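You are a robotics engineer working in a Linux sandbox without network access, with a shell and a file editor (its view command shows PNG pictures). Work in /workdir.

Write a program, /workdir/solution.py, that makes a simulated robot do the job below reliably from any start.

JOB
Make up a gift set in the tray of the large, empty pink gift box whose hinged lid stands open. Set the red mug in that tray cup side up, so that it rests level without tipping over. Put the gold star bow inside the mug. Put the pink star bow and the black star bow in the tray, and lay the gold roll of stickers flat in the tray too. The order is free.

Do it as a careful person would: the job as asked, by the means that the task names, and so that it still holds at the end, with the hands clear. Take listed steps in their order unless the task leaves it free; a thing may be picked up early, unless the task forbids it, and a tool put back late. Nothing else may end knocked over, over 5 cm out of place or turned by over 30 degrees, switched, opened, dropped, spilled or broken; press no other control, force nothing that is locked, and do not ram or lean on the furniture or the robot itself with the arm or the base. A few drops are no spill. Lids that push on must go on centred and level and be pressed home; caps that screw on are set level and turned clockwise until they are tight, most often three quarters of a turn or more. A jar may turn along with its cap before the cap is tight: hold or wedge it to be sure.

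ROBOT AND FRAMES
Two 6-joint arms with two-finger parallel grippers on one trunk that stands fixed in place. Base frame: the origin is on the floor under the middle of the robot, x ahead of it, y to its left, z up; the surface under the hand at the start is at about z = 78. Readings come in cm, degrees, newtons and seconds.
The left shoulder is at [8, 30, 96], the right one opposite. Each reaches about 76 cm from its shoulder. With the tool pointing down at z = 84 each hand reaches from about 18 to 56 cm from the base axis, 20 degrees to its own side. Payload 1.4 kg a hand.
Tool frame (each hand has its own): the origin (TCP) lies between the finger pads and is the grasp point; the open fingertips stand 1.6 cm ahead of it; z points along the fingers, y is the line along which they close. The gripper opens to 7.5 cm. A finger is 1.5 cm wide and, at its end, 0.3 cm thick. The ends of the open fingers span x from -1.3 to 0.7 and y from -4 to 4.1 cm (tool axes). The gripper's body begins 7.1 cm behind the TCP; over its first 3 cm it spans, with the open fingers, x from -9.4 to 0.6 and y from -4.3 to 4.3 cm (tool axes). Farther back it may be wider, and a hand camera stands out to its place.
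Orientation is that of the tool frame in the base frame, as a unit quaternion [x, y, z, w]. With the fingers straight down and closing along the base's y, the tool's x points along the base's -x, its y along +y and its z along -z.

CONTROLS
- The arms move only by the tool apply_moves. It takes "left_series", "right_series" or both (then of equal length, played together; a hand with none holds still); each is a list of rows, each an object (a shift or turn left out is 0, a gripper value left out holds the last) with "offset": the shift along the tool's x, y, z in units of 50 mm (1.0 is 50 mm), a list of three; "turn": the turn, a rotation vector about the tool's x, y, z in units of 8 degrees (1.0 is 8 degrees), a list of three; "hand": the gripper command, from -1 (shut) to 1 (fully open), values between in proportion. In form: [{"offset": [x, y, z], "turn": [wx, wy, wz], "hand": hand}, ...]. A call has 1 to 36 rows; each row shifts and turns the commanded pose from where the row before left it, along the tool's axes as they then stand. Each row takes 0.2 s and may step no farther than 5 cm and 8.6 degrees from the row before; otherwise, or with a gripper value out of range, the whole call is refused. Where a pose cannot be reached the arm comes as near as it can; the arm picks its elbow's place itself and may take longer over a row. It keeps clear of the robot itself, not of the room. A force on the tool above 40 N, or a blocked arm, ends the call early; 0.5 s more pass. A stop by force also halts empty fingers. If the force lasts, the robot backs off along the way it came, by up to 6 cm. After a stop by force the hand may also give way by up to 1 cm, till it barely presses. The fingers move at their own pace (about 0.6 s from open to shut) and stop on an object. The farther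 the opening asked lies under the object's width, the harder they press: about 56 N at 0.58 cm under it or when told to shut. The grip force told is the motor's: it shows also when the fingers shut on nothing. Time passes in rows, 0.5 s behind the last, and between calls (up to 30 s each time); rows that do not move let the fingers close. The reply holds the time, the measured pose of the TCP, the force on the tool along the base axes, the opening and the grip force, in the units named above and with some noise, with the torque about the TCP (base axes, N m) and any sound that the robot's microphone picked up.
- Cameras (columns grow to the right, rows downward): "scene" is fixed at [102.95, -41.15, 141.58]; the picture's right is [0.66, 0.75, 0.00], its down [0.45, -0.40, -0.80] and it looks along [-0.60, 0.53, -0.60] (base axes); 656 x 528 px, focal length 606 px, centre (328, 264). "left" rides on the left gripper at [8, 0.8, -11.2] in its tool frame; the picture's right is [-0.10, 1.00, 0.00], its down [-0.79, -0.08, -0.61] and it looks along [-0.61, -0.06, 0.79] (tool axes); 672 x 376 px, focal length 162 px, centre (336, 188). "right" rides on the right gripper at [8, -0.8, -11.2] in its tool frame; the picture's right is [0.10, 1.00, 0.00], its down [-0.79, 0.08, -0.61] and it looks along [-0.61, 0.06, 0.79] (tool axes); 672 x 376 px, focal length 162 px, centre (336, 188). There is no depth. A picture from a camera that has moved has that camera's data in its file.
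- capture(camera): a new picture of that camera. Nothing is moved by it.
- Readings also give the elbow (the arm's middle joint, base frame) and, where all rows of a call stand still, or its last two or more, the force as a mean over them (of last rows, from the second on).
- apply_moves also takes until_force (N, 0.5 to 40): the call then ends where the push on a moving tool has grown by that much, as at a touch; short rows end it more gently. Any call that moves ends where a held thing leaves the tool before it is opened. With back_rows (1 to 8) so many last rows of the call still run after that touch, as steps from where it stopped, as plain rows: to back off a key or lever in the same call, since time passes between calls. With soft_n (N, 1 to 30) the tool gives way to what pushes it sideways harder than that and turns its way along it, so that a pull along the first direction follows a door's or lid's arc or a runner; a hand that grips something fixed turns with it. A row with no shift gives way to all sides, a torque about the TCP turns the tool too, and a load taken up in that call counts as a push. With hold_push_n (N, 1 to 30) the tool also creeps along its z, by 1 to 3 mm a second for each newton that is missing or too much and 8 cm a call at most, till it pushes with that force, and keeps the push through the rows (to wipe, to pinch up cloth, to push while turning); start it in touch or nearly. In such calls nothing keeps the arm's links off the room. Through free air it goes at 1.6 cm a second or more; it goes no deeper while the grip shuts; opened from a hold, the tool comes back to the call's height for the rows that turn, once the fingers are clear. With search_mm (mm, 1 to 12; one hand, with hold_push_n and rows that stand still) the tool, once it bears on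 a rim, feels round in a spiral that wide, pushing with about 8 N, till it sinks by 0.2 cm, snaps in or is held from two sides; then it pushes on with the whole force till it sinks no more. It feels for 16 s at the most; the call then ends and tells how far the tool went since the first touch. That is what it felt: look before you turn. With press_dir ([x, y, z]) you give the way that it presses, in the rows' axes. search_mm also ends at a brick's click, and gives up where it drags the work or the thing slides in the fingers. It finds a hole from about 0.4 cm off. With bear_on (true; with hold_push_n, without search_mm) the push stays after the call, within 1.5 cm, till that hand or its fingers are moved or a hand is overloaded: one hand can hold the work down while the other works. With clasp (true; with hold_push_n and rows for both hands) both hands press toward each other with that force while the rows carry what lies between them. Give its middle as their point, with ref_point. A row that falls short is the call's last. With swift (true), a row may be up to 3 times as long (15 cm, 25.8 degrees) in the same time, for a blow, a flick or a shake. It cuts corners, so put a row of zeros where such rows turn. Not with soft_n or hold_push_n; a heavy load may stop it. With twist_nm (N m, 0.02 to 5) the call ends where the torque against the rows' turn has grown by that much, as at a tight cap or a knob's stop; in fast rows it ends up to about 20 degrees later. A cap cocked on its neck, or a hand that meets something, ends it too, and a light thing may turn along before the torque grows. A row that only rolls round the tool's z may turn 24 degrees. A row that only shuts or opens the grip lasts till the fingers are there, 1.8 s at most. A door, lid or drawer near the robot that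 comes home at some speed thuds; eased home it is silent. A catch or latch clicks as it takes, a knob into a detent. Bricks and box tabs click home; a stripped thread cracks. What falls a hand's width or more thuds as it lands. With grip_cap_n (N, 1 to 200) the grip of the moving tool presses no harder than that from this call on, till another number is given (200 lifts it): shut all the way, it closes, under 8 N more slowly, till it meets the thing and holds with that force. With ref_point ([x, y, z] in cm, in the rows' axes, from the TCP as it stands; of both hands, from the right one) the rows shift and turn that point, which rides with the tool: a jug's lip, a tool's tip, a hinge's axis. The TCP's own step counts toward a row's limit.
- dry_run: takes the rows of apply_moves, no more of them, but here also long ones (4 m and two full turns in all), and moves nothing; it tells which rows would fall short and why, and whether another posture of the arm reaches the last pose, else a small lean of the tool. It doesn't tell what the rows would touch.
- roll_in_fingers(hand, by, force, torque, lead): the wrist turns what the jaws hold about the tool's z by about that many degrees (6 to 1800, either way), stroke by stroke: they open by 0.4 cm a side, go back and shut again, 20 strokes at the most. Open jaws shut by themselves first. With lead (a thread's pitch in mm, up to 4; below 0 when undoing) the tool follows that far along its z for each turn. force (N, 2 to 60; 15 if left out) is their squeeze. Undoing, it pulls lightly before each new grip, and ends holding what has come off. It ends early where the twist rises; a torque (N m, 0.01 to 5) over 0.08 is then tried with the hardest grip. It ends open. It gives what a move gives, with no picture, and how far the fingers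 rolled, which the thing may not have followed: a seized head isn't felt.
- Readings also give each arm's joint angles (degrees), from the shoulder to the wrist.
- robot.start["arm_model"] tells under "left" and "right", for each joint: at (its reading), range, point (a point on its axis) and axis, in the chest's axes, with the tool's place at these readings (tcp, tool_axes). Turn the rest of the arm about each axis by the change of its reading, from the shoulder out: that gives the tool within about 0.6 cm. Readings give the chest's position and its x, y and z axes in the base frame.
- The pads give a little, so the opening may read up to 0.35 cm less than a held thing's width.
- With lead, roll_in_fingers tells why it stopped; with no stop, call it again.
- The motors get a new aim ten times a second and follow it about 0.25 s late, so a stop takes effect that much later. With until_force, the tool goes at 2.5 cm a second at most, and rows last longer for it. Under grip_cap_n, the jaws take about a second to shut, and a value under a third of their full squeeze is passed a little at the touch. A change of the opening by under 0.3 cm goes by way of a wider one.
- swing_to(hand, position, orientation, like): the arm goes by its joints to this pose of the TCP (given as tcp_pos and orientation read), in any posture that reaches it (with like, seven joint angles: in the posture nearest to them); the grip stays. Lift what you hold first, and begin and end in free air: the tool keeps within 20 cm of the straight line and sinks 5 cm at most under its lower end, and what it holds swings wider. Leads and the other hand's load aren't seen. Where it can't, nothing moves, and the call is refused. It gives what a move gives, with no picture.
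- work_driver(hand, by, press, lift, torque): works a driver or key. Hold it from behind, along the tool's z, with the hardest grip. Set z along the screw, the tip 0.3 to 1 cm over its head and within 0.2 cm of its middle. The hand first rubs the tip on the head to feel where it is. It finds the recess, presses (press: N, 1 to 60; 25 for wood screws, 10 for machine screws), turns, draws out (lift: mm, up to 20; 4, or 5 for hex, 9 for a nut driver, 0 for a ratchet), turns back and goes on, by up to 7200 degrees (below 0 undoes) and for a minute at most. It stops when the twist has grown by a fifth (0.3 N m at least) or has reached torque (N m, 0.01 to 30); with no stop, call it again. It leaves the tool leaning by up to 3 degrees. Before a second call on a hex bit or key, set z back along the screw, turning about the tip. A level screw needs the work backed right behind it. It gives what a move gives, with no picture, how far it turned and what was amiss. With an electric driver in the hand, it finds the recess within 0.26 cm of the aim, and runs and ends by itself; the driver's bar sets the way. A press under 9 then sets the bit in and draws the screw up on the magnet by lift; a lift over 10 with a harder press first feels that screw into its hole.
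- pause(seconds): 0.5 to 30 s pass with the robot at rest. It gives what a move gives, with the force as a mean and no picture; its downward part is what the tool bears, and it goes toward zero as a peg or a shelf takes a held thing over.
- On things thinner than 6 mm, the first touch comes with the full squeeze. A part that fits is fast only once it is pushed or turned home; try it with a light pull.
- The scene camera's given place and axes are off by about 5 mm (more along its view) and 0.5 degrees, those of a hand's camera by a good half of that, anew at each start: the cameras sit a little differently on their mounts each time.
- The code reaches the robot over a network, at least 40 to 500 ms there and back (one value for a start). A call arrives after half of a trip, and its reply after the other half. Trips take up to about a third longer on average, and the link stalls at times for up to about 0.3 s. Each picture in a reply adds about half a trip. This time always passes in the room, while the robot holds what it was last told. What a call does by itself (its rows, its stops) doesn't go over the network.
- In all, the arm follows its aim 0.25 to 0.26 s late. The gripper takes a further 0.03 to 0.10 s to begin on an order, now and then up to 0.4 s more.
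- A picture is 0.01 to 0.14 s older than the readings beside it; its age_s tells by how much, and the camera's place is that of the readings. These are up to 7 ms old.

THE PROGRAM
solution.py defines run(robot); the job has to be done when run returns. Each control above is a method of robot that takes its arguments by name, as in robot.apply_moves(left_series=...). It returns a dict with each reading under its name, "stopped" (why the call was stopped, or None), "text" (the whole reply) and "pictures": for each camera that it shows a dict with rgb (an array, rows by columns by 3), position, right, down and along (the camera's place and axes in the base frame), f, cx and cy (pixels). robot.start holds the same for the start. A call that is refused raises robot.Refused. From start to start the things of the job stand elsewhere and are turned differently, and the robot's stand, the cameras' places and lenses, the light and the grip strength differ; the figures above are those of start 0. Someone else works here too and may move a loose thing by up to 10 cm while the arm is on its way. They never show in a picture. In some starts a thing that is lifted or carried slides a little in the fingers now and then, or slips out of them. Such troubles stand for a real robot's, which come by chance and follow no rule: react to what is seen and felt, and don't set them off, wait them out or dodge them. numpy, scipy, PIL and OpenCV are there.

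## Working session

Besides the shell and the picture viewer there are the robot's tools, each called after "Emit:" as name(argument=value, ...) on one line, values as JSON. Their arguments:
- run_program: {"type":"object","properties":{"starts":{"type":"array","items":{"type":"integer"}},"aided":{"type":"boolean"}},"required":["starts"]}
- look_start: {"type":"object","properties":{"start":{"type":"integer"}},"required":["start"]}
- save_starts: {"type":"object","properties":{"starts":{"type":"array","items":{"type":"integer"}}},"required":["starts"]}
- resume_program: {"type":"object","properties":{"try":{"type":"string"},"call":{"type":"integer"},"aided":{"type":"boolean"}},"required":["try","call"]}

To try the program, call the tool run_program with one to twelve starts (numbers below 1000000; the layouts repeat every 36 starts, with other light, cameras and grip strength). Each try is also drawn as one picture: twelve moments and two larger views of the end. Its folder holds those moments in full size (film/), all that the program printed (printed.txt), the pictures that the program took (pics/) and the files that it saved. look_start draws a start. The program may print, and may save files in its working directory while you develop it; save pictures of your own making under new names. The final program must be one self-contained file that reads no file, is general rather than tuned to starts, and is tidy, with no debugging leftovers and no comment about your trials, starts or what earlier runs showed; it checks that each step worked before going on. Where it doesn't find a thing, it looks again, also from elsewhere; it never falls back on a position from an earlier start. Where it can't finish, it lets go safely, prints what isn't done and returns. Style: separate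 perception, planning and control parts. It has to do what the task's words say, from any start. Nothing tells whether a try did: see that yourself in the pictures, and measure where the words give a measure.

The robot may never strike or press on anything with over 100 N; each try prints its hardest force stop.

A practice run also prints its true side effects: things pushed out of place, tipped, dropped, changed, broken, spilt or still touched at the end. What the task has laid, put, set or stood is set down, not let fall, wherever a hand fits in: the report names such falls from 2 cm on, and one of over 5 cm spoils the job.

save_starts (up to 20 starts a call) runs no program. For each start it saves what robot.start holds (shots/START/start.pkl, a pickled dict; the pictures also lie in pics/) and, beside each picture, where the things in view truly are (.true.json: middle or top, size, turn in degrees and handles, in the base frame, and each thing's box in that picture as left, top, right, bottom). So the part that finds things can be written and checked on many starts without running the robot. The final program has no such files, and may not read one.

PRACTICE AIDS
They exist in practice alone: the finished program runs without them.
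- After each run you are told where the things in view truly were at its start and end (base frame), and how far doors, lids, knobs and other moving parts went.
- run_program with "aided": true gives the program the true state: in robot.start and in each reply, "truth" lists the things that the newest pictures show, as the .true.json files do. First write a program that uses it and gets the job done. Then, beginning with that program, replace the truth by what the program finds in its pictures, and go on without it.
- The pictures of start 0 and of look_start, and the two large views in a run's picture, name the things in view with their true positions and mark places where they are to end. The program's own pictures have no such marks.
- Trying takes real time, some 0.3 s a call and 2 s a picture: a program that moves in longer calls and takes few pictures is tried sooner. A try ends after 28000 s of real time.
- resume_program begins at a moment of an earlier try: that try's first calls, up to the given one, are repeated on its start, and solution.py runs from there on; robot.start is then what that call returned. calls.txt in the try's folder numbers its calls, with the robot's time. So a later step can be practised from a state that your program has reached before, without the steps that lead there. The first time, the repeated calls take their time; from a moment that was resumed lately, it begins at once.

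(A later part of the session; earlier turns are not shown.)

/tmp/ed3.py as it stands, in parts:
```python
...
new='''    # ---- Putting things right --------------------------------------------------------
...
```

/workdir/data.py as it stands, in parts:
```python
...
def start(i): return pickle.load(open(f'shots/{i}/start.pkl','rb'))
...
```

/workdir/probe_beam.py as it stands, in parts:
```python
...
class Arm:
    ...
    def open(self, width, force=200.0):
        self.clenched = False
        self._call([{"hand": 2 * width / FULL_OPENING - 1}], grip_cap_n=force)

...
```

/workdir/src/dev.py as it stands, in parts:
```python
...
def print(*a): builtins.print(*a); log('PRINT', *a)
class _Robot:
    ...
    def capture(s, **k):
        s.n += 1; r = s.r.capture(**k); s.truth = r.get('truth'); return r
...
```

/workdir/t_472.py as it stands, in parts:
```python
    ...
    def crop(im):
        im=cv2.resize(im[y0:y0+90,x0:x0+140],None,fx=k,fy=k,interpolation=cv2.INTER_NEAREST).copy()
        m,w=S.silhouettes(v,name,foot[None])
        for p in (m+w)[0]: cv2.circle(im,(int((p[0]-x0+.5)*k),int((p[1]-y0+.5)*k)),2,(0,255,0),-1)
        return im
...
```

Emit:
run_program(starts=[1124], aided=true)

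```text
start 1124: the program ran to its end; ended at 32 s after 39 calls; force stops 0; side effects: none; picture: runs/071_start1124/film.png
truly, at the start (base frame, cm): mug middle [52.1, 15.5, 82.7], turned -65.0 degrees; pink large magnetic gift box tray top [62.0, -14.0, 78.2], turned -92.0 degrees; star bow middle [29.6, 29.4, 78.9], turned -9.0 degrees; star bow middle [30.2, 12.8, 78.9], turned -113.0 degrees; star bow middle [18.8, 14.3, 78.9], turned -105.0 degrees; seal sticker roll middle [29.9, -23.7, 79.5], turned -167.0 degrees; cord offcut middle [31.9, -32.0, 78.2]; black rag middle [32.4, -8.0, 78.2]; ribbon spool middle [53.0, 54.0, 79.4], turned -164.0 degrees; large magnetic gift box middle [62.0, -14.0, 81.5], turned -92.0 degrees; gold magnetic gift box ribbon tab middle [70.8, 20.0, 79.3], turned to 0.0 degrees (shut -150.0, open 150.0); pink sliding gift box ribbon tab middle [73.4, 44.0, 80.3], turned to -0.0 degrees (shut -150.0, open 150.0); gold magnetic gift box lid middle [75.8, 20.0, 82.9], turned to -0.0 degrees (shut 0.0, open 125.0); magnetic gift box middle [77.0, 20.0, 80.5], turned -90.0 degrees; sliding gift box middle [51.0, 70.0, 80.2], turned -180.0 degrees; pink sliding gift box drawer middle [80.8, 44.0, 79.8], slid to -0.0 (shut 0.0, open 10.0)
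truly, at the end (base frame, cm): mug middle [52.1, 15.5, 82.7], turned -65.0 degrees; pink large magnetic gift box tray top [62.0, -14.0, 78.2], turned -92.0 degrees; star bow middle [29.6, 29.4, 78.9], turned -9.0 degrees; star bow middle [30.2, 12.8, 78.9], turned -113.0 degrees; star bow middle [18.8, 14.3, 78.9], turned -105.0 degrees; seal sticker roll middle [29.9, -23.7, 79.5], turned -167.0 degrees; cord offcut middle [31.9, -32.0, 78.2]; black rag middle [32.4, -8.0, 78.2]; large magnetic gift box middle [62.0, -14.0, 81.5], turned -92.0 degrees
truly, parts that move: gold magnetic gift box ribbon tab turns from -150 (shut) to 150 (open) degrees: 0 at the start, 0 to 0 on the way, 0 at the end; pink sliding gift box ribbon tab turns from -150 (shut) to 150 (open) degrees: -0 at the start, -0 to -0 on the way, -0 at the end; gold magnetic gift box lid turns from 0 (shut) to 125 (open) degrees: -0 at the start, -0 to -0 on the way, -0 at the end; pink sliding gift box drawer slides from 0 (shut) to 100 (open) mm: -0 at the start, -0 to -0 on the way, -0 at the end
osture reaches the last pose from here)
   [19.31 14.43 82.34] aim [19.15 14.51 82.06] [-0.1, -0.1, 1.8] ["left joints allow a turn about the tool's z of"]
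   [19.26 14.37 81.5 ] aim [19.15 14.51 81.26] [-1.2, 0.2, 2.1] ["left joints allow a turn about the tool's z of"]
   [19.22 14.39 80.75] aim [19.15 14.51 80.46] [-0.6, -0.1, 1.8] ["left joints allow a turn about the tool's z of"]
   [19.2  14.44 79.98] aim [19.15 14.51 79.66] [-0.3, -1.0, 1.4] ["left joints allow a turn about the tool's z of"]
166_left [18.99 14.46 82.68] [  8.7  -13.56   1.27]
 at [18.96 14.47 82.72] aim [18.87 14.6  82.5 ]
 dry 0 every row is in reach
 dry -0.5 every row is in reach
 dry -1.0 every row is in reach
 dry -1.5 left hand would fall short: row 1 (row 1: the arm would meet the robot's body; short by 0.8 cm and 0.0 degrees; no clear posture reaches the last pose from here)
 dry -2.0 left hand would fall short: row 1 (row 1: the arm would meet the robot's body; short by 1.3 cm and 0.0 degrees; no clear posture reaches the last pose from here)
   [18.93 14.45 82.02] aim [18.87 14.6  81.7 ] [-1.1, 0.9, 2.7] ["left joints allow a turn about the tool's z of"]
   [18.9  14.47 81.21] aim [18.87 14.6  80.9 ] [-0.5, 0.2, 1.7] ["left joints allow a turn about the tool's z of"]
   [18.89 14.43 80.34] aim [18.87 14.6  80.1 ] [-0.9, -0.3, 1.9] ["left joints allow a turn about the tool's z of"]
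   [18.92 14.41 79.8 ] aim [18.87 14.6  79.3 ] [-0.7, 0.2, 4.7] ["left joints allow a turn about the tool's z of"]
274_left [19.05 14.5  83.22] [  6.94 -13.19   1.09]
 at [18.97 14.49 83.24] aim [19.   14.77 83.1 ]
 dry 0 every row is in reach
 dry -0.5 every row is in reach
 dry -1.0 every row is in reach
 dry -1.5 left hand would fall short: row 1 (row 1: the arm would meet the robot's body; short by 0.6 cm and 0.0 degrees; no clear posture reaches the last pose from here)
 dry -2.0 left hand would fall short: row 1 (row 1: the arm would meet the robot's body; short by 1.1 cm and 0.0 degrees; no clear posture reaches the last pose from here)
   [18.91 14.6  82.43] aim [19.   14.77 82.3 ] [-1.2, -1.1, 1.6] ["left joints allow a turn about the tool's z of"]
   [19.   14.53 81.7 ] aim [19.   14.77 81.5 ] [-1.5, -1.1, 2.9] ["left joints allow a turn about the tool's z of"]
   [19.   14.5  80.86] aim [19.   14.77 80.7 ] [0.3, -1.0, 1.8] ["left joints allow a turn about the tool's z of"]
   [18.94 14.59 80.15] aim [19.   14.77 79.9 ] [0.1, -0.8, 2.6] ["left joints allow a turn about the tool's z of"]
```

```bash
cd /workdir && cp solution.py probe_beam.py && cp final_v6.py solution.py
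```

```text
(no output)
```

```bash
cd /workdir && head -8 runs/071_start1124/printed.txt; python3 - <<'E'
from PIL import Image, ImageDraw
d='runs/069_start1124/pics/'
S=Image.new('RGB',(1500,800))
for k,n in enumerate(['141_scene','160_scene','175_scene','190_scene','255_scene','263_scene']):
    im=Image.open(d+n+'.png').convert('RGB').crop((340,150,465,250)).resize((500,400),Image.LANCZOS); ImageDraw.Draw(im).text((4,4),n,fill=(0,255,0)); S.paste(im,((k%3)*500,(k//3)*400))
S.save('v/s1124b.png')
E
ls runs/069_start1124/film; cat build.sh; ls src
```

```text
151_left [19.15 14.51 82.86] [-14.07 -13.78   0.45]
 at [19.18 14.53 83.17] aim [19.15 14.51 82.86]
 dry 0 every row is in reach
 dry -0.5 every row is in reach
 dry -1.0 left hand would fall short: row 1 (row 1: the arm would meet the robot's body; short by 0.4 cm and 0.0 degrees; no clear posture reaches the last pose from here; it does with the tool turned by [-13.0, -8.0, 2.0] degrees about the base axes)
 dry -1.5 left hand would fall short: row 1 (row 1: the arm would meet the robot's body; short by 0.8 cm and 0.0 degrees; no clear posture reaches the last pose from here)
 dry -2.0 left hand would fall short: row 1 (row 1: the arm would meet the robot's body; short by 1.4 cm and 0.0 degrees; no clear posture reaches the last pose from here)
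   [19.31 14.43 82.34] aim [19.15 14.51 82.06] [-0.1, -0.1, 1.8] ["left joints allow a turn about the tool's z of"]
00_0s.png
01_28s.png
02_53s.png
03_89s.png
04_113s.png
05_161s.png
06_193s.png
07_265s.png
08_299s.png
09_370s.png
10_416s.png
11_439s.png
#!/bin/bash
# build.sh [final|extra.py]
cd /workdir; cat src/p*.py > solution.py
if [ "$1" != final ]; then cat src/dev.py >> solution.py; [ -n "$1" ] && cat "$1" >> solution.py; fi
python -m pyflakes solution.py 2>/dev/null; python -c "import ast;ast.parse(open('solution.py').read())"; wc -l solution.py
dev.py
p0_head.py
p1_geom.py
p2a_perception.py
p2b_things.py
p2c_world.py
p3_planning.py
p4_control.py
p5_job.py
```

```bash
cd /workdir && cat > solution.py <<'E'
def run(robot):
    print("\n".join(l for l in robot.start["text"].splitlines() if not l.startswith(("right","chest","truth")))[:1200])
    print([k for k in robot.start if not k.startswith(("right","chest"))])
    robot.capture(camera="left"); robot.capture(camera="scene")
E
```

```text
(no output)
```

Emit:
resume_program(try="069_start1124", call=135, aided=true)

```text
start 1124: the program ran to its end; ended at 191 s after 2 calls; force stops 0; side effects: none; picture: runs/072_start1124/film.png
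truly, at the start (base frame, cm): mug middle [52.1, 15.5, 82.7], turned -65.0 degrees; pink large magnetic gift box tray top [62.0, -14.0, 78.2], turned -92.0 degrees; star bow middle [29.6, 29.4, 78.9], turned -9.0 degrees; star bow middle [30.2, 12.8, 78.9], turned -113.0 degrees; star bow middle [18.8, 14.3, 78.9], turned -105.0 degrees; seal sticker roll middle [29.9, -23.7, 79.5], turned -167.0 degrees; cord offcut middle [31.9, -32.0, 78.2]; black rag middle [32.4, -8.0, 78.2]; ribbon spool middle [53.0, 54.0, 79.4], turned -164.0 degrees; large magnetic gift box middle [62.0, -14.0, 81.5], turned -92.0 degrees; gold magnetic gift box ribbon tab middle [70.8, 20.0, 79.3], turned to 0.0 degrees (shut -150.0, open 150.0); pink sliding gift box ribbon tab middle [73.4, 44.0, 80.3], turned to -0.0 degrees (shut -150.0, open 150.0); gold magnetic gift box lid middle [75.8, 20.0, 82.9], turned to -0.0 degrees (shut 0.0, open 125.0); magnetic gift box middle [77.0, 20.0, 80.5], turned -90.0 degrees; sliding gift box middle [51.0, 70.0, 80.2], turned -180.0 degrees; pink sliding gift box drawer middle [80.8, 44.0, 79.8], slid to -0.0 (shut 0.0, open 10.0)
truly, at the end (base frame, cm): mug middle [52.1, 15.5, 82.7], turned -65.0 degrees; pink large magnetic gift box tray top [62.0, -14.0, 78.2], turned -92.0 degrees; star bow middle [70.5, -22.2, 79.2], turned -150.0 degrees; star bow middle [18.8, 14.3, 78.9], turned -105.0 degrees; seal sticker roll middle [56.4, -13.9, 79.8], turned -156.0 degrees; black rag middle [32.4, -8.0, 78.2]; cord offcut middle [31.9, -32.0, 78.2]
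truly, parts that move: gold magnetic gift box ribbon tab turns from -150 (shut) to 150 (open) degrees: 0 at the start, 0 to 0 on the way, 0 at the end; pink sliding gift box ribbon tab turns from -150 (shut) to 150 (open) degrees: -0 at the start, -0 to -0 on the way, -0 at the end; gold magnetic gift box lid turns from 0 (shut) to 125 (open) degrees: -0 at the start, -0 to -0 on the way, -0 at the end; pink sliding gift box drawer slides from 0 (shut) to 100 (open) mm: -0 at the start, -0 to -0 on the way, -0 at the end; pink magnetic gift box ribbon tab turns from -150 (shut) to 150 (open) degrees: 0 at the start, 0 to 0 on the way, 0 at the end; pink magnetic gift box lid turns from 0 (shut) to 125 (open) degrees: -0 at the start, -0 to -0 on the way, -0 at the end; pink large magnetic gift box lid turns from 0 (shut) to 125 (open) degrees: 125 at the start, 125 to 125 on the way, 125 at the end
t: 190.8
left_tcp_pos: [19.64, 14.2, 79.83]
left_orientation: [0.119, 0.982, 0.027, -0.142]
left_ft_force: [0.4, 0.4, 13.5]
left_moment: [-0.18, -0.02, -0.03]
left_grip_width: 7.45
left_grasp_force: 0.1
left_joint angles: [39.4, 25.4, 0.0, 124.5, 45.6, 84.0, 24.6]
left_elbow: [16.12, 21.48, 119.9]
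left joints allow a turn about the tool's z of: [20.0, -50.0]
['stopped', 'text', 't', 'left_tcp_pos', 'left_orientation', 'left_ft_force', 'left_moment', 'left_grip_width', 'left_grasp_force', 'left_joint angles', 'left_elbow', "left joints allow a turn about the tool's z of", 'truth', 'pictures', 'arm_model']
```

```bash
cd /workdir && cp final_v6.py solution.py && ls -d runs/072* && ls runs/072*/pics | tail
```

```text
runs/072_start1124
162_left.json
162_left.png
163_scene.json
163_scene.png
```

```bash
cd /workdir && python3 - <<'E'
from PIL import Image, ImageDraw
d='runs/072_start1124/pics/'
S=Image.new('RGB',(1400,560))
S.paste(Image.open(d+'162_left.png').convert('RGB').crop((236,110,436,270)).resize((700,560),Image.LANCZOS),(0,0))
S.paste(Image.open(d+'163_scene.png').convert('RGB').crop((340,150,465,250)).resize((700,560),Image.LANCZOS),(700,0))
S.save('v/s1124c.png')
E
grep -n "class Calibration" -A75 src/p1_geom.py src/p2*.py | cut -d- -f3- | head -120; grep -n "calibration\.\(shift\|twist\|known\|fit\|correct\|[a-z_]*(\)" src/*.py | grep -v "read(\|true(" 
```

```text
src/p2b_things.py:13:class Calibration:
    """How one hand and its camera truly lie, compared with what the motors read."""
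    side: str
    mount: Pose = None                                              # the camera in the tool frame
    twist: np.ndarray = field(default_factory=lambda: np.zeros(3))  # of the wrist's pitch, lean and roll
    shift: np.ndarray = field(default_factory=lambda: np.zeros(3))
    known: bool = False

    def _error(self, pose):
        joints = inverse_kinematics(self.side, pose)[0]
        return wrist_axes(joints + np.r_[0, 0, 0, self.twist]) @ np.swapaxes(wrist_axes(joints), -1, -2)

    def true(self, read):
        return Pose(read.p + self.shift, self._error(read) @ read.R)

    def read(self, true):
        return Pose(true.p - self.shift, np.swapaxes(self._error(true), -1, -2) @ true.R)

    def learn(self, read, true):
        joints = inverse_kinematics(self.side, read)[0]
        wrist = Rotation.from_matrix(turn(2, -joints[0]) @ true.R @ FINGERS_DOWN).as_euler("YXZ", degrees=True)
        self.twist = wrap(wrist - [joints[1:4].sum() - 180.0, joints[4], joints[5]])
        self.shift = true.p - read.p
        self.known = True


def fit_mount(view, tool, opening):
    """The hand camera's pose in the tool frame, from where it sees the fingers (None if it cannot tell)."""
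    points, tangents, outward = [], [], []
    for first, last, count, way in FINGER_OUTLINE:
        for mirror in (np.array([1, 1, 1]), np.array([1, -1, 1])):
            points.append((np.linspace(first, last, count) + (0, opening / 2, 0)) * mirror)
            tangents += [unit(np.subtract(last, first)) * mirror] * count
            outward += [way * mirror] * count
    points = tool.outward(np.vstack(points))
    pixels, normals = edge_normals(view, points, np.array(tangents) @ tool.R.T)
    beyond = view.project(points + 0.1 * np.array(outward) @ tool.R.T)[0] - pixels
    normals *= np.sign((normals * beyond).sum(1))[:, None]
    darkness = np.clip(-np.log(view.light), 0.0, 1.3)
    fit = fit_outline(view, darkness, lambda motion: (points, normals), view.eye.p, np.full(6, 0.3), 0.6)
    return fit.place(tool).inverse() @ view.eye if fit.share > 0.72 else None


def calibrate(view, box, calibration, read, laden):
    """Corrects the hand's pose by where its camera sees the box; tells whether that could be done.

    What a laden hand holds hides much of the box; then less of its outline will do, if that fits well.
    """
    tool = calibration.true(read)
    sigma = (1.0, 1.0, 1.0, 0.5, 0.5, 0.4) if calibration.known else (3.0, 3.0, 3.0, 1.0, 1.0, 0.6)
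    fit = fit_box(view, box, tool.p, sigma)
    if fit.share < 0.65 or fit.count < (40 if laden and calibration.known and fit.share > 0.85 else 70):
        return False
    calibration.learn(read, fit.transform().inverse() @ tool)
    view.eye, view.height_doubt = calibration.true(read) @ calibration.mount, 0.25
    return True


# ---- Round things --------------------------------------------------------------------

RIM = heading(np.arange(0.0, 360.0, 5.0))
SIGHT_ANGLES = np.radians(np.arange(0.0, 360.0, 20.0))
RIBBON_SIZE = {GOLD_BOW: 0.955, PINK_BOW: 0.975, BLACK_BOW: 1.0}   # of a bow's patch of colour against its outline


def body_points(name):
    """Points on a thing's surface, in its own frame (from the middle of its foot), ring by ring."""
    kind = KINDS[name]
    heights = np.linspace(0.4, kind.height, 19) if name == MUG else np.linspace(0.0, kind.height, 7)
    return np.vstack([at_height(kind.radius * RIM, z) for z in heights])


def handle_points(bearings):
    """Points along the mug's handle, for handles that point to these bearings."""
    return heading(bearings)[..., None, :] * HANDLE[:, :1] + HANDLE[:, 1:] * UP

src/dev.py:48:    arms={s: dict(read=vars(a.read), opening=a.opening, told=vars(a.told_mount), mount=vars(a.calibration.mount), fitted=a.mount_fitted, twist=a.calibration.twist, shift=a.calibration.shift, known=a.calibration.known) for s, a in job.arms.items()}))
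src/dev.py:55:    if side != 'scene': o += f" twist {arm.calibration.twist.round(1)} shift {arm.calibration.shift}"
src/p2b_things.py:62:    sigma = (1.0, 1.0, 1.0, 0.5, 0.5, 0.4) if calibration.known else (3.0, 3.0, 3.0, 1.0, 1.0, 0.6)
src/p2b_things.py:64:    if fit.share < 0.65 or fit.count < (40 if laden and calibration.known and fit.share > 0.85 else 70):
src/p2b_things.py:66:    calibration.learn(read, fit.transform().inverse() @ tool)
src/p3_planning.py:620:        path, margin = Pose(read.p + calibration.shift, path.R), joint_margin(inverse_kinematics(side, read)[0])
src/p5_job.py:108:        if arm.calibration.known:
src/p5_job.py:119:            if arm.calibration.known and arm.mount_fitted:
```

View /workdir/v/s1124c.png

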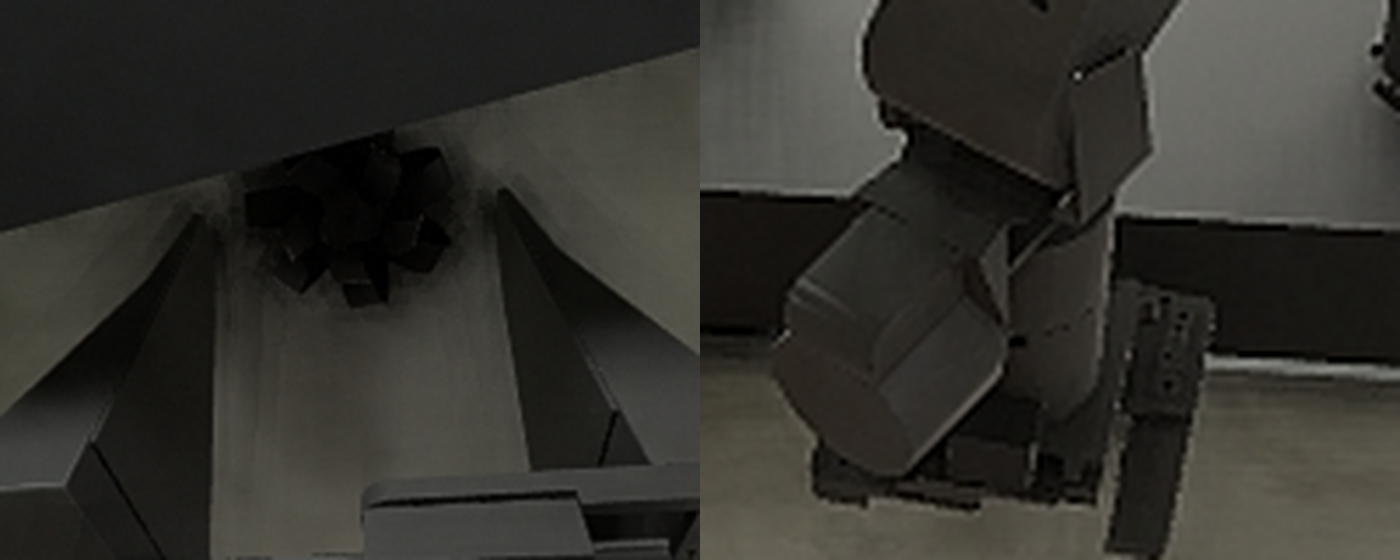

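```bash
cd /workdir && sed -n 60,206p src/p5_job.py; grep -n "height_doubt" src/p*.py
```

```text
            for arm in self.arms.values():
                self.find_bearings(arm)
            move = plan_move(world, [arm.calibration for arm in self.arms.values()])
        if move is None:
            world.drop_look_alikes()
            self.search()
            world.reconsider_decoys()
            return self.searches <= MOST_SEARCHES
        arm = self.arms[move.side]
        self.make_way(arm)
        self.pick(arm, move)
        self.set_down(arm, move.goal, move.wish)
        self.look_from_afar()
        if move.goal == MUG:
            self.look_into_mug()
        return True

    @staticmethod
    def attempt(action, *arguments):
        """Tells whether an action that the job can do without went through."""
        try:
            action(*arguments)
        except Setback as setback:
            print("Setback:", setback)
            return False
        return True

    # ---- Looking ---------------------------------------------------------------------

    def look_from_afar(self, picture=None):
        view = View(picture or self.robot.capture(camera="scene")["pictures"]["scene"])
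        for side, arm in self.arms.items():
            view.block_arm(side, arm.pose, arm.opening)
        self.world.locate_box(view)
        if self.world.box is not None:
            self.world.observe(view, from_hand=False)

    def look(self, arm, picture=None):
        """Looks with a hand's camera; tells whether the box was seen where it is known to be.

        A hand that could not be calibrated on the box is only trusted about what lies right before it.
        """
        world, view = self.world, arm.view(picture)
        if self.grip is not None:
            self.grip.pose = held_pose(view, self.grip.name, arm.pose, self.grip.pose, world.handle_bearings())
        if world.box is None:
            world.locate_box(view)
        sure = world.box is not None and calibrate(view, world.box, arm.calibration, arm.read, self.grip is not None)
        if arm.calibration.known:
            world.observe(view, from_hand=True)
        elif world.box is not None and arm.bearing_looks == len(BEARING_LOOKS):
            view.height_doubt, view.reach = 1.5, 21.0
            world.observe(view, from_hand=True)
        return sure

    def find_bearings(self, arm):
        """Shows the box and the open fingers to the hand's camera until both have been fitted."""
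        toward = np.clip(bearing(self.world.box.p - SWING_AXIS[arm.side]), -35.0, 35.0)
        for swing, yaw in BEARING_LOOKS[arm.bearing_looks:]:
            if arm.calibration.known and arm.mount_fitted:
                return
            arm.bearing_looks += 1
            self.visit(arm, raised_pose(arm.side, toward + swing, 42.0, yaw, 35.0))

    def visit(self, arm, pose):
        """Looks from a pose, if the hand can get there."""
        self.make_way(arm)
        if pose is not None and self.attempt(self.travel, arm, pose):
            self.look(arm)

    def clear_view(self, swing):
        for arm in self.arms.values():
            self.attempt(self.park, arm, swing)
        self.look_from_afar()

    def search(self):
        """Looks for what is missing: from afar with the arms drawn aside, then all over with the hands."""
        self.searches += 1
        for swing in PARKING_SWINGS:
            self.clear_view(swing)
            if not self.world.missing():
                return
        if MUG in self.world.missing() and self.world.mug_left_at is not None:
            self.look_at(at_height(self.world.mug_left_at, TABLE_Z + KINDS[MUG].height), 35.0)
        if GOLD_BOW in self.world.missing():
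            self.look_into_mug()
        for side, arm in self.arms.items():
            for swing, radius in LOOKOUTS:
                if self.world.missing():
                    self.visit(arm, raised_pose(side, outward(side, swing), radius, 0.0, radius - 30.0))

    def look_at(self, point, most_slant):
        """Looks down on a point with the hand that gets the better view of it."""
        views = [plan_viewpoint(self.world, arm.calibration, point, most_slant) for arm in self.arms.values()]
        best = int(np.argmin([cost for cost, _ in views]))
        if np.isfinite(views[best][0]):
            self.visit(self.arms[SIDES[best]], views[best][1])

    def look_into_mug(self):
        if MUG in self.world.things and not self.world.bow_seen_in_mug:
            self.look_at(self.world.things[MUG].p + 2.0 * UP, 25.0)

    def inspect(self):
        """Checks that all is where it belongs, with the hands clear."""
        world = self.world
        self.look_into_mug()
        self.clear_view(PARKING_SWINGS[0])
        for name in list(world.unseen):
            if name in world.unseen and name in world.things:
                self.look_at(world.things[name].p, 50.0)

    # ---- Moving ----------------------------------------------------------------------

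    def travel(self, arm, goal):
        spheres = gripper_spheres(arm.opening)
        if self.grip is not None:
            spheres = np.vstack([spheres, self.grip.spheres()])
        paths = plan_journey(self.world, arm.calibration, arm.calibration.true(arm.aim), goal, spheres)
        if not paths:
            raise Setback(f"no free way for the {arm.side} hand")
        for path in paths:
            arm.follow(path, FREE_PACE if self.grip is None else LADEN_PACE)

    def park(self, arm, swing=PARKING_SWINGS[0]):
        goal = raised_pose(arm.side, outward(arm.side, swing), 36.0, 0.0, 20.0)
        if length(goal.p - arm.pose.p) > 5.0:
            self.travel(arm, goal)

    def make_way(self, arm):
        for other in self.arms.values():
            if other is not arm:
                self.park(other)

    def pick(self, arm, move):
        world, name = self.world, move.name
        planned = world.things[name].p
        most_cost = 4.0 + grasp_cost(world, arm.calibration, name, grasp_pose(name, planned, move.axes, move.rim))

        def grasp():
            if name not in world.things or apart(world.things[name].p, planned) > SLACK:
                raise Setback(f"the {name} is not where it was")
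            pose = grasp_pose(name, world.things[name].p, move.axes, move.rim)
            if not grasp_cost(world, arm.calibration, name, pose) < most_cost:
                raise Setback(f"the {name} needs another grasp")
            return pose

        world.expect_miss(name, move.axes)
src/p2a_perception.py:40:        self.height_doubt = 0.8                                # how far off the camera's height may be
src/p2b_things.py:67:    view.eye, view.height_doubt = calibration.true(read) @ calibration.mount, 0.25
src/p2b_things.py:153:def fit_bow(view, name, foot, height_doubt):
src/p2b_things.py:159:    if name == BLACK_BOW and height_doubt:   # its shadow is dark too, but less so against the ground round it
src/p2b_things.py:169:        trials = grid(steps, steps, np.linspace(-stretch, stretch, 7) if height_doubt else [0.0])
src/p2b_things.py:178:    trust = height_doubt ** 2 / (height_doubt ** 2 + (0.035 * drop) ** 2)
src/p2b_things.py:296:def fit_glaze(view, grounds, lean, height_doubt):
src/p2b_things.py:307:        poses = Pose(trials[:, :3] + height_doubt * trials[:, 3:4] * UP, turn(2, trials[:, 4]) @ turn(1, lean))
src/p2c_world.py:199:        doubt = from_hand * max(view.height_doubt, 0.4)
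src/p2c_world.py:280:        elif name in self.unseen and from_hand and view.height_doubt < 0.5:
src/p2c_world.py:287:        view, doubt = view.toward(foot), view.height_doubt * close
src/p5_job.py:111:            view.height_doubt, view.reach = 1.5, 21.0
```

```bash
cd /workdir && sed -n 88,200p src/p2b_things.py; sed -n 150,290p src/p2c_world.py
```

```text
def silhouettes(view, name, feet):
    """Pixels of the middles of things that stand on `feet`, and the ways from there to their outlines."""
    kind = KINDS[name]
    middles = feet + UP * kind.height / 2
    sight = unit(middles - view.eye.p)
    across = unit(np.cross(sight, UP))
    normals = (np.cos(SIGHT_ANGLES)[:, None] * np.cross(across, sight)[:, None]
               + np.sin(SIGHT_ANGLES)[:, None] * across[:, None])
    half = np.array([kind.radius, kind.radius, kind.height / 2])
    if name in BOWS:
        outline = half * unit(normals * half)
    else:
        outline = half * at_height(unit(normals[..., :2]), 2 * ramp(normals[..., 2], -0.2, 0.2) - 1)
    pixels = view.project(middles)[0][:, None]
    return pixels, view.project(middles[:, None] + outline)[0] - pixels


def likeness(view, name, feet):
    """How much the picture looks like the thing standing on each of `feet`, and how much of it would show."""
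    kind = KINDS[name]

    def mean_over(image, pixels):
        seen = view.clear(pixels) & (view.sample(view.screen, pixels) > apart(feet, view.eye.p)[:, None])
        return (view.sample(image, pixels) * seen).sum(1) / np.maximum(seen.sum(1), 1), seen.mean(1)

    def top(radius):
        return view.project(feet[:, None] + at_height(radius * RIM[::6], kind.height))[0]

    middles, ways = silhouettes(view, name, feet)
    inside = middles + np.hstack([0.4 * ways[:, ::2], 0.75 * ways])
    if name == MUG:
        wall = grid(np.arange(-60, 61, 20), (1.5, 3.0, 4.5, 6.0))
        facing = heading(bearing(view.eye.p - feet)[:, None] + wall[:, 0])
        inside = view.project(feet[:, None] + at_height(kind.radius * facing, wall[:, 1]))[0]
    outside = middles + np.hstack([1.35 * ways, 1.7 * ways])
    within, shown = mean_over(view.member[name], inside)
    around = np.sort(view.sample(view.member[name], outside), 1)
    score = within - 2.0 * around[:, :-6 if name == MUG else -3].mean(1)
    if name == MUG:
        steepness = (view.eye.p[2] - feet[:, 2] - kind.height) / apart(feet, view.eye.p)
        score -= mean_over(view.member[MUG], top(2.6))[0] * ramp(steepness, 0.1, 0.3)
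    elif name == ROLL:
        hole = mean_over(view.light, top(0.5))[0] / np.maximum(mean_over(view.light, top(2.3))[0], 0.01)
        score *= 0.5 + 0.5 * ramp(hole, 0.85, 0.65)
    ground, framed = mean_over(view.ground, outside)
    if name in BOWS:
        score *= ramp(ground, 0.35, 0.6)
    shown = np.minimum(shown, 1.5 * framed) * (length(ways).min(1) > 2.5)
    return score * ramp(shown, 0.25, 0.6), shown


def count_in_card(view, name):
    """Lets the pale card that covers the middle of an overturned bow count as a part of it."""
    ribbon = cv2.morphologyEx(np.uint8(view.member[name] > 0.5), cv2.MORPH_CLOSE, np.ones((9, 9)))
    hulls = np.zeros_like(view.screen)
    for outline in cv2.findContours(ribbon, cv2.RETR_EXTERNAL, cv2.CHAIN_APPROX_SIMPLE)[0]:
        rays = view.rays(outline[:, 0])
        places = rays * (TABLE_Z + 1.0 - view.eye.p[2]) / np.minimum(rays[:, 2:], -0.01)
        if np.ptp(places, axis=0).max() < 4.0 * KINDS[name].radius:
            cv2.fillConvexPoly(hulls, cv2.convexHull(outline), 1.0)
    view.member[name] = np.maximum(view.member[name], hulls * ramp(view.light, 0.55, 0.75))


def fit_bow(view, name, foot, height_doubt):
    """The place near `foot` where a bow's outline best parts its colour from the ground, how well, and how much shows.

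    Where the camera's height is in doubt, the bow's size in the picture has a say in how far away it is.
    """
    member, half = view.member[name] - 0.5, UP * KINDS[name].height / 2
    if name == BLACK_BOW and height_doubt:   # its shadow is dark too, but less so against the ground round it
        middles, ways = silhouettes(view, name, foot[None])
        around = np.percentile(view.sample(view.light, middles + np.hstack([1.4 * ways, 1.7 * ways])), 65)
        member = np.minimum(member, ramp(view.light / around, 0.6, 0.35) - 0.5)
    rings = RIBBON_SIZE[name] * np.linspace(0.7, 1.3, 6)
    sight = foot + half - view.eye.p
    drop = sight[2]
    for reach, stretch in ((1.3, 0.2), (0.5, 0.1)):
        across = unit(np.cross(sight, UP))
        steps = np.linspace(-reach, reach, 9)
        trials = grid(steps, steps, np.linspace(-stretch, stretch, 7) if height_doubt else [0.0])
        sights = (sight + trials[:, :2] @ [across, unit(np.cross(across, sight))]) * np.exp(trials[:, 2:])
        middles, ways = silhouettes(view, name, view.eye.p + sights - half)
        pixels = middles + np.hstack([ring * ways for ring in rings])
        signs = np.repeat([1, 1, 1, -1, -1, -1], ways.shape[1])
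        shown = view.clear(pixels)
        score = (view.sample(member, pixels) * shown * signs).mean(1)
        weight = np.exp((score - score.max()) / 0.012)
        sight = weight @ sights / weight.sum()
    trust = height_doubt ** 2 / (height_doubt ** 2 + (0.035 * drop) ** 2)
    middle = view.eye.p + sight * (trust + (1 - trust) * drop / sight[2])
    return middle - half, score.max(), shown[score.argmax()].mean()


def hull_outline(view, points, keep):
    """Those of a convex body's points that bound its picture, and the outward normals there."""
    pixels = view.project(points)[0]
    corners = pixels[cv2.convexHull(pixels.astype(np.float32), returnPoints=False)[:, 0]]
    normals = unit(np.roll(corners, -1, 0) - corners)[:, ::-1] * [1, -1]
    inside = (corners * normals).sum(1) - pixels @ normals.T
    bounding = (inside.min(1) < 0.15) & keep
    return bounding, normals[inside.argmin(1)][bounding]


def fit_cylinder(view, name, pose, sigma, least_share=0.55):
    """The place of the mug's or the roll's foot at which its outline lies on the picture; or None.

    Where the colour runs on beyond the outline, as into the mug's handle, that part counts as hidden.
    Unless most of the outline shows, it must be met from two opposite sides.
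    """
    own = body_points(name)
    points = pose.outward(own)
        box = box or find_box(view)
        if self.box is None:
            self.box = box
        elif box is not None and length(box.outward(BOX_EDGES) - self.box.outward(BOX_EDGES)).max() > 1.2:
            for name, pose in self.things.items():
                if self.in_tray(pose.p):
                    self.things[name] = box @ self.box.inverse() @ pose
                    self.unseen.add(name)
            self.box = box

    def observe(self, view, from_hand):
        """Takes in what a picture shows; its camera must be placed in the same frame as the box."""
        view.screen_slabs(self.slabs())
        for foot, radius, top in POSTS:
            view.screen_body(np.vstack([at_height(foot + radius * RIM[::9], z) for z in (BEAM[0].p[2], top)]))
        for name in KINDS:
            if name == self.held or (name == GOLD_BOW and self.bow_seen_in_mug):
                continue
            if name == MUG and self._track_fallen(view, from_hand):
                self.handle = 0.8 * self.handle + handle_evidence(view.toward(self.fallen.p), self.fallen)
                self._cover(view, MUG, self.fallen)
                continue
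            if name in BOWS and name in self.handled and name in self.missing():
                self.strayed.add(name)
            if name in self.strayed:
                count_in_card(view, name)
            foot = self._track(view, name, from_hand)
            if name not in self.things:
                continue
            pose = self.things[name] if foot is None else Pose(foot, self.things[name].R)
            if name == MUG and foot is not None:
                self.handle = 0.8 * self.handle + handle_evidence(view.toward(foot), pose)
            if name == MUG and from_hand and self.held != GOLD_BOW:
                self._check_mug(view, pose)
            self._cover(view, name, pose)
        self._map_clutter(view, from_hand)

    def _track_fallen(self, view, from_hand):
        """Tells whether the mug lies on its side, which it only can once it has been handled, and follows it there.

        A mug that has been seen standing is not taken for fallen from afar.
        """
        if self.mug_left_at is None or not (from_hand or MUG not in self.things or MUG in self.unseen):
            return False
        known, grounds = self.fallen or self.things.get(MUG), self.on_ground(CELLS[::2, ::2].reshape(-1, 3))
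        centre, radius = (known.outward(GLAZE_MIDDLE * UP), 8.0) if known else (self.mug_left_at, 25.0)
        near = apart(grounds, centre) < radius
        if from_hand:
            near &= apart(grounds, view.eye.p) < CLOSE_RANGE
        doubt = from_hand * max(view.height_doubt, 0.4)
        (_, standing), flat, propped = (fit_glaze(view, grounds[near], lean, doubt) for lean in LEANS)
        pose, lying = propped if propped[1] > flat[1] + 0.1 else flat
        if standing > max(0.65, lying + 0.1):
            self.fallen = None
        elif lying > max(0.65, standing + 0.2):
            if self.fallen is None or apart(pose.p, self.fallen.p) > SLACK:
                self.fallen, self.handle[:], self.bow_seen_in_mug = pose, 0.0, False
                self.things.pop(MUG, None)
            elif from_hand and lying > 0.75:
                self.fallen = pose
        return self.fallen is not None

    def _check_mug(self, view, pose):
        gold = gold_in_mug(view, pose)
        if gold:
            self.bow_let_go, self.bow_seen_in_mug = pose.p, True
            self.things.pop(GOLD_BOW, None)
        elif gold is not None and not self.bow_seen_in_mug:
            self.bow_let_go = None

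    def _candidates(self, view, name, from_hand):
        """Places where the picture may show the thing, and how much it looks so."""
        feet = self.on_ground(CELLS[::2, ::2].reshape(-1, 3))
        pixels, seen = view.project(feet + UP * min(KINDS[name].height / 2, 3.0))
        seen &= view.sample(cv2.dilate(view.member[name], np.ones((7, 7))), pixels) > 0.4
        seen &= self.in_tray(feet) | (from_shoulders(feet) < KINDS[name].reach)
        if from_hand:
            seen &= apart(feet, view.eye.p) < hand_range(view)
        if name == GOLD_BOW and self.bow_let_go is not None:
            seen &= apart(feet, self.bow_let_go) < 20.0
        feet = feet[seen]
        return feet, likeness(view, name, feet)[0] if len(feet) else np.zeros(0)

    def _track(self, view, name, from_hand):
        """Finds, follows or loses one thing; tells where the picture shows its foot, if it does."""
        if name in self.things and from_hand and apart(self.things[name].p, view.eye.p) < CLOSE_RANGE:
            foot = self._refine(view, name, self.things[name].p, True)
            if foot is not None:
                self._note(name, foot, True, SLACK)
                return foot
        feet, score = self._candidates(view, name, from_hand)
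        close = from_hand & (apart(feet, view.eye.p) < CLOSE_RANGE)
        for decoy in self.decoys[name]:
            score -= 0.5 * (apart(feet, decoy) < SLACK) * ~close
        if name in self.faint and (name not in self.things or (score > 0.75).any()):
            self.faint.remove(name)
            self.things.pop(name, None)
        if name in self.things:
            shift = apart(feet, self.things[name].p)
            if not (score[shift < SLACK] > 0.3).any():
                self._doubt(view, name, from_hand)
            if name in self.things:
                score += np.select([shift < SLACK, close & (shift < 12.0)], [0.3, -0.2], -np.inf)
        for _ in range(3):
            if not len(feet) or score.max() < 0.6:
                break
            best = score.argmax()
            foot = self._refine(view, name, feet[best], close[best])
            if foot is not None:
                if name in BOWS and name not in self.things and score[best] < 0.7:
                    self.faint.add(name)
                self._note(name, foot, close[best], SLACK + 1.0 if from_hand else 2.5)
                return foot
            score[apart(feet, feet[best]) < 3.0] = 0.0
        return None

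    def _doubt(self, view, name, from_hand):
        """Forgets a thing that is not seen although its place is in plain sight.

        For a thing in the tray that takes a second look, close and well placed.
        """
        foot = self.things[name].p
        away = apart(foot, view.eye.p)
        if from_hand and not (9.0 * (name == MUG) < away < min(CLOSE_RANGE, hand_range(view))):
            return
        if likeness(view, name, foot[None])[1][0] < 0.8 or view.project(foot + SLACK * RIM)[1].mean() < 0.8:
            return
        if not self.is_done(name):
            del self.things[name]
            self.decoys[name] += [foot] * from_hand
        elif name in self.unseen and from_hand and view.height_doubt < 0.5:
            del self.things[name]
        else:
            self.unseen.add(name)

    def _refine(self, view, name, foot, close):
        """The place near `foot` at which the thing's outline fits the picture; or None."""
        view, doubt = view.toward(foot), view.height_doubt * close
        ground = self.on_ground(foot)[2]
        foot = at_height(foot, np.clip(foot[2], ground - 2.5 * doubt, ground + 2.5 * doubt))
        if name in BOWS:
```

```bash
cd /workdir && sed -n 284,330p src/p2c_world.py; grep -n "def clear" -A8 src/p2a_perception.py; grep -n "def screen_slabs" -A22 src/p2a_perception.py; grep -n "def toward" -A25 src/p2a_perception.py; sed -n 30,60p replay.py; ls runs/069_start1124/pics/*left.png | xargs -n1 basename | tr '\n' ' '
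```

```text
    def _refine(self, view, name, foot, close):
        """The place near `foot` at which the thing's outline fits the picture; or None."""
        view, doubt = view.toward(foot), view.height_doubt * close
        ground = self.on_ground(foot)[2]
        foot = at_height(foot, np.clip(foot[2], ground - 2.5 * doubt, ground + 2.5 * doubt))
        if name in BOWS:
            foot, score, shown = fit_bow(view, name, foot, doubt)
            needed = 0.25 if self.in_tray(foot) else np.clip(shown / 3, 0.11, 0.25)
            return foot if score > needed or not close else None
        sigma = (0.01, 0.01, 0.01, 0.8, 0.8, 0.01 + 0.7 * doubt)
        return fit_cylinder(view, name, Pose(foot, np.eye(3)), sigma, 0.66 if name == MUG and close else 0.55)

    def _note(self, name, foot, close, slack):
        """Takes a sighting. One from afar only counts if the thing is new or has moved by more than `slack`."""
        known = self.things.get(name)
        self.unseen.discard(name)
        if close:
            self.faint.discard(name)
        if known is None or apart(foot, known.p) > slack:
            self.things[name] = Pose(foot, np.eye(3))
            if name == MUG:
                self.handle[:] = 0.0
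        elif close:
            self.things[name] = Pose(foot, known.R)
        for other in BOWS if close else ():
            if other != name and other in self.things and apart(self.things[other].p, foot) < KINDS[name].radius + 0.3:
                del self.things[other]

    @staticmethod
    def _cover(view, name, pose):
        """Hides a known thing from the search for the others."""
        mask = np.zeros_like(view.screen)
        view.paint(mask, pose.outward(body_points(name)), 2)
        if name == MUG:
            handle = np.zeros_like(mask)
            view.paint(handle, pose.outward(handle_points(bearing(RIM[::6])).reshape(-1, 3)), 4)
            handle *= (1 - mask) * cv2.dilate(np.float32(view.member[MUG] > 0.5), np.ones((5, 5)))
            mask, view.blocked = mask + handle, np.maximum(view.blocked, handle)
        for other in BOWS:
            view.member[other] = view.member[other] * (1 - mask)
        view.screen_body(pose.outward(body_points(name)))

    def _map_clutter(self, view, from_hand):
        bare = (view.light > 0.5) & (np.abs(view.redness) < 0.12) & (np.abs(view.yellowness) < 0.25)
        pixels, seen = view.project(CELLS)
        away = apart(CELLS, view.eye.p)
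104:    def clear(self, pixels):
105-        return self.holds(pixels) & (self.sample(self.blocked, pixels) < 0.2)
106-
107-    def paint(self, mask, corners, grow=0):
108-        """Marks the picture of a convex body in a mask."""
109-        if self.eye.inward(corners)[:, 2].min() > 0.7:
110-            hull = cv2.convexHull(np.rint(self.project(corners)[0]).astype(np.int32))
111-            cv2.fillConvexPoly(mask, hull, 1.0)
112-            if grow:
123:    def screen_slabs(self, slabs):
124-        rays = self.rays(grid(*(np.arange(0.5, size, 2) for size in self.size[::-1]))[:, ::-1])
125-        depth = np.minimum(np.min([slab_depth(self.eye.p, rays, frame, half) for frame, half in slabs], 0), FAR)
126-        distance = np.where(self.eye.p[2] + depth * rays[:, 2] > TABLE_Z, depth * length(rays[:, :2]), FAR)
127-        distance = cv2.resize(np.float32(distance).reshape(self.size[::-1] // 2), tuple(self.size),
128-                              interpolation=cv2.INTER_NEAREST)
129-        self.screen = np.minimum(self.screen, cv2.erode(distance, np.ones((5, 5))))
130-
131-    def screen_body(self, corners):
132-        mask = np.zeros_like(self.screen)
133-        self.paint(mask, corners, 2)
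134-        self.screen = np.minimum(self.screen, np.where(mask > 0, np.float32(apart(corners, self.eye.p).min()), FAR))
135-
136-    def toward(self, point):
137-        """This view, with all that stands in front of the point blocked."""
138-        view = copy(self)
139-        view.blocked = np.maximum(self.blocked, self.screen < apart(point, self.eye.p))
140-        return view
141-
142-    def block_arm(self, side, tool, opening):
143-        self.block_gripper(tool, opening, 6)
144-        shoulder, elbow, pitch, wrist = arm_points(side, inverse_kinematics(side, tool)[0])
145-        hand = gripper_spheres(opening)
136:    def toward(self, point):
137-        """This view, with all that stands in front of the point blocked."""
138-        view = copy(self)
139-        view.blocked = np.maximum(self.blocked, self.screen < apart(point, self.eye.p))
140-        return view
141-
142-    def block_arm(self, side, tool, opening):
143-        self.block_gripper(tool, opening, 6)
144-        shoulder, elbow, pitch, wrist = arm_points(side, inverse_kinematics(side, tool)[0])
145-        hand = gripper_spheres(opening)
146-        spheres = np.vstack([chain(shoulder, elbow, 5.0, 3), chain(elbow, pitch, 5.0, 3), chain(pitch, wrist, 7.0, 3),
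147-                             np.column_stack([tool.outward(hand[:, :3]), hand[:, 3] + 0.1 * length(hand[:, :3])])])
148-        for sphere in spheres:
149-            self.paint(self.blocked, sphere[:3] + sphere[3] * BALL)
150-
151-
152-# ---- Fitting outlines ----------------------------------------------------------------
153-
154-@dataclass
155-class Fit:
156-    """A rigid motion that lays a model on its picture."""
157-    pivot: np.ndarray
158-    motion: np.ndarray   # rotation vector about the pivot, then shift
159-    share: float = 0.0   # of the outline that met an edge
160-    count: int = 0
161-
    f=pic_file(d,n,side); c=json.load(open(f[:-4]+'.json'))
    c['rgb']=np.array(Image.open(f).convert('RGB')); return c
000_left.png 018_left.png 021_left.png 026_left.png 029_left.png 042_left.png 044_left.png 056_left.png 061_left.png 148_left.png 151_left.png 164_left.png 166_left.png 198_left.png 200_left.png 210_left.png 215_left.png 227_left.png 241_left.png 245_left.png 248_left.png 268_left.png 272_left.png 274_left.png 288_left.png 298_left.png 
```

Emit:
save_starts(starts=[1124,1160,1196,1088])

```text
shots/1124: start.pkl, pics/000_scene.true.json, pics/000_right.true.json, pics/000_left.true.json
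shots/1160: start.pkl, pics/000_scene.true.json, pics/000_right.true.json, pics/000_left.true.json
shots/1196: start.pkl, pics/000_scene.true.json, pics/000_right.true.json, pics/000_left.true.json
shots/1088: start.pkl, pics/000_scene.true.json, pics/000_right.true.json, pics/000_left.true.json
```

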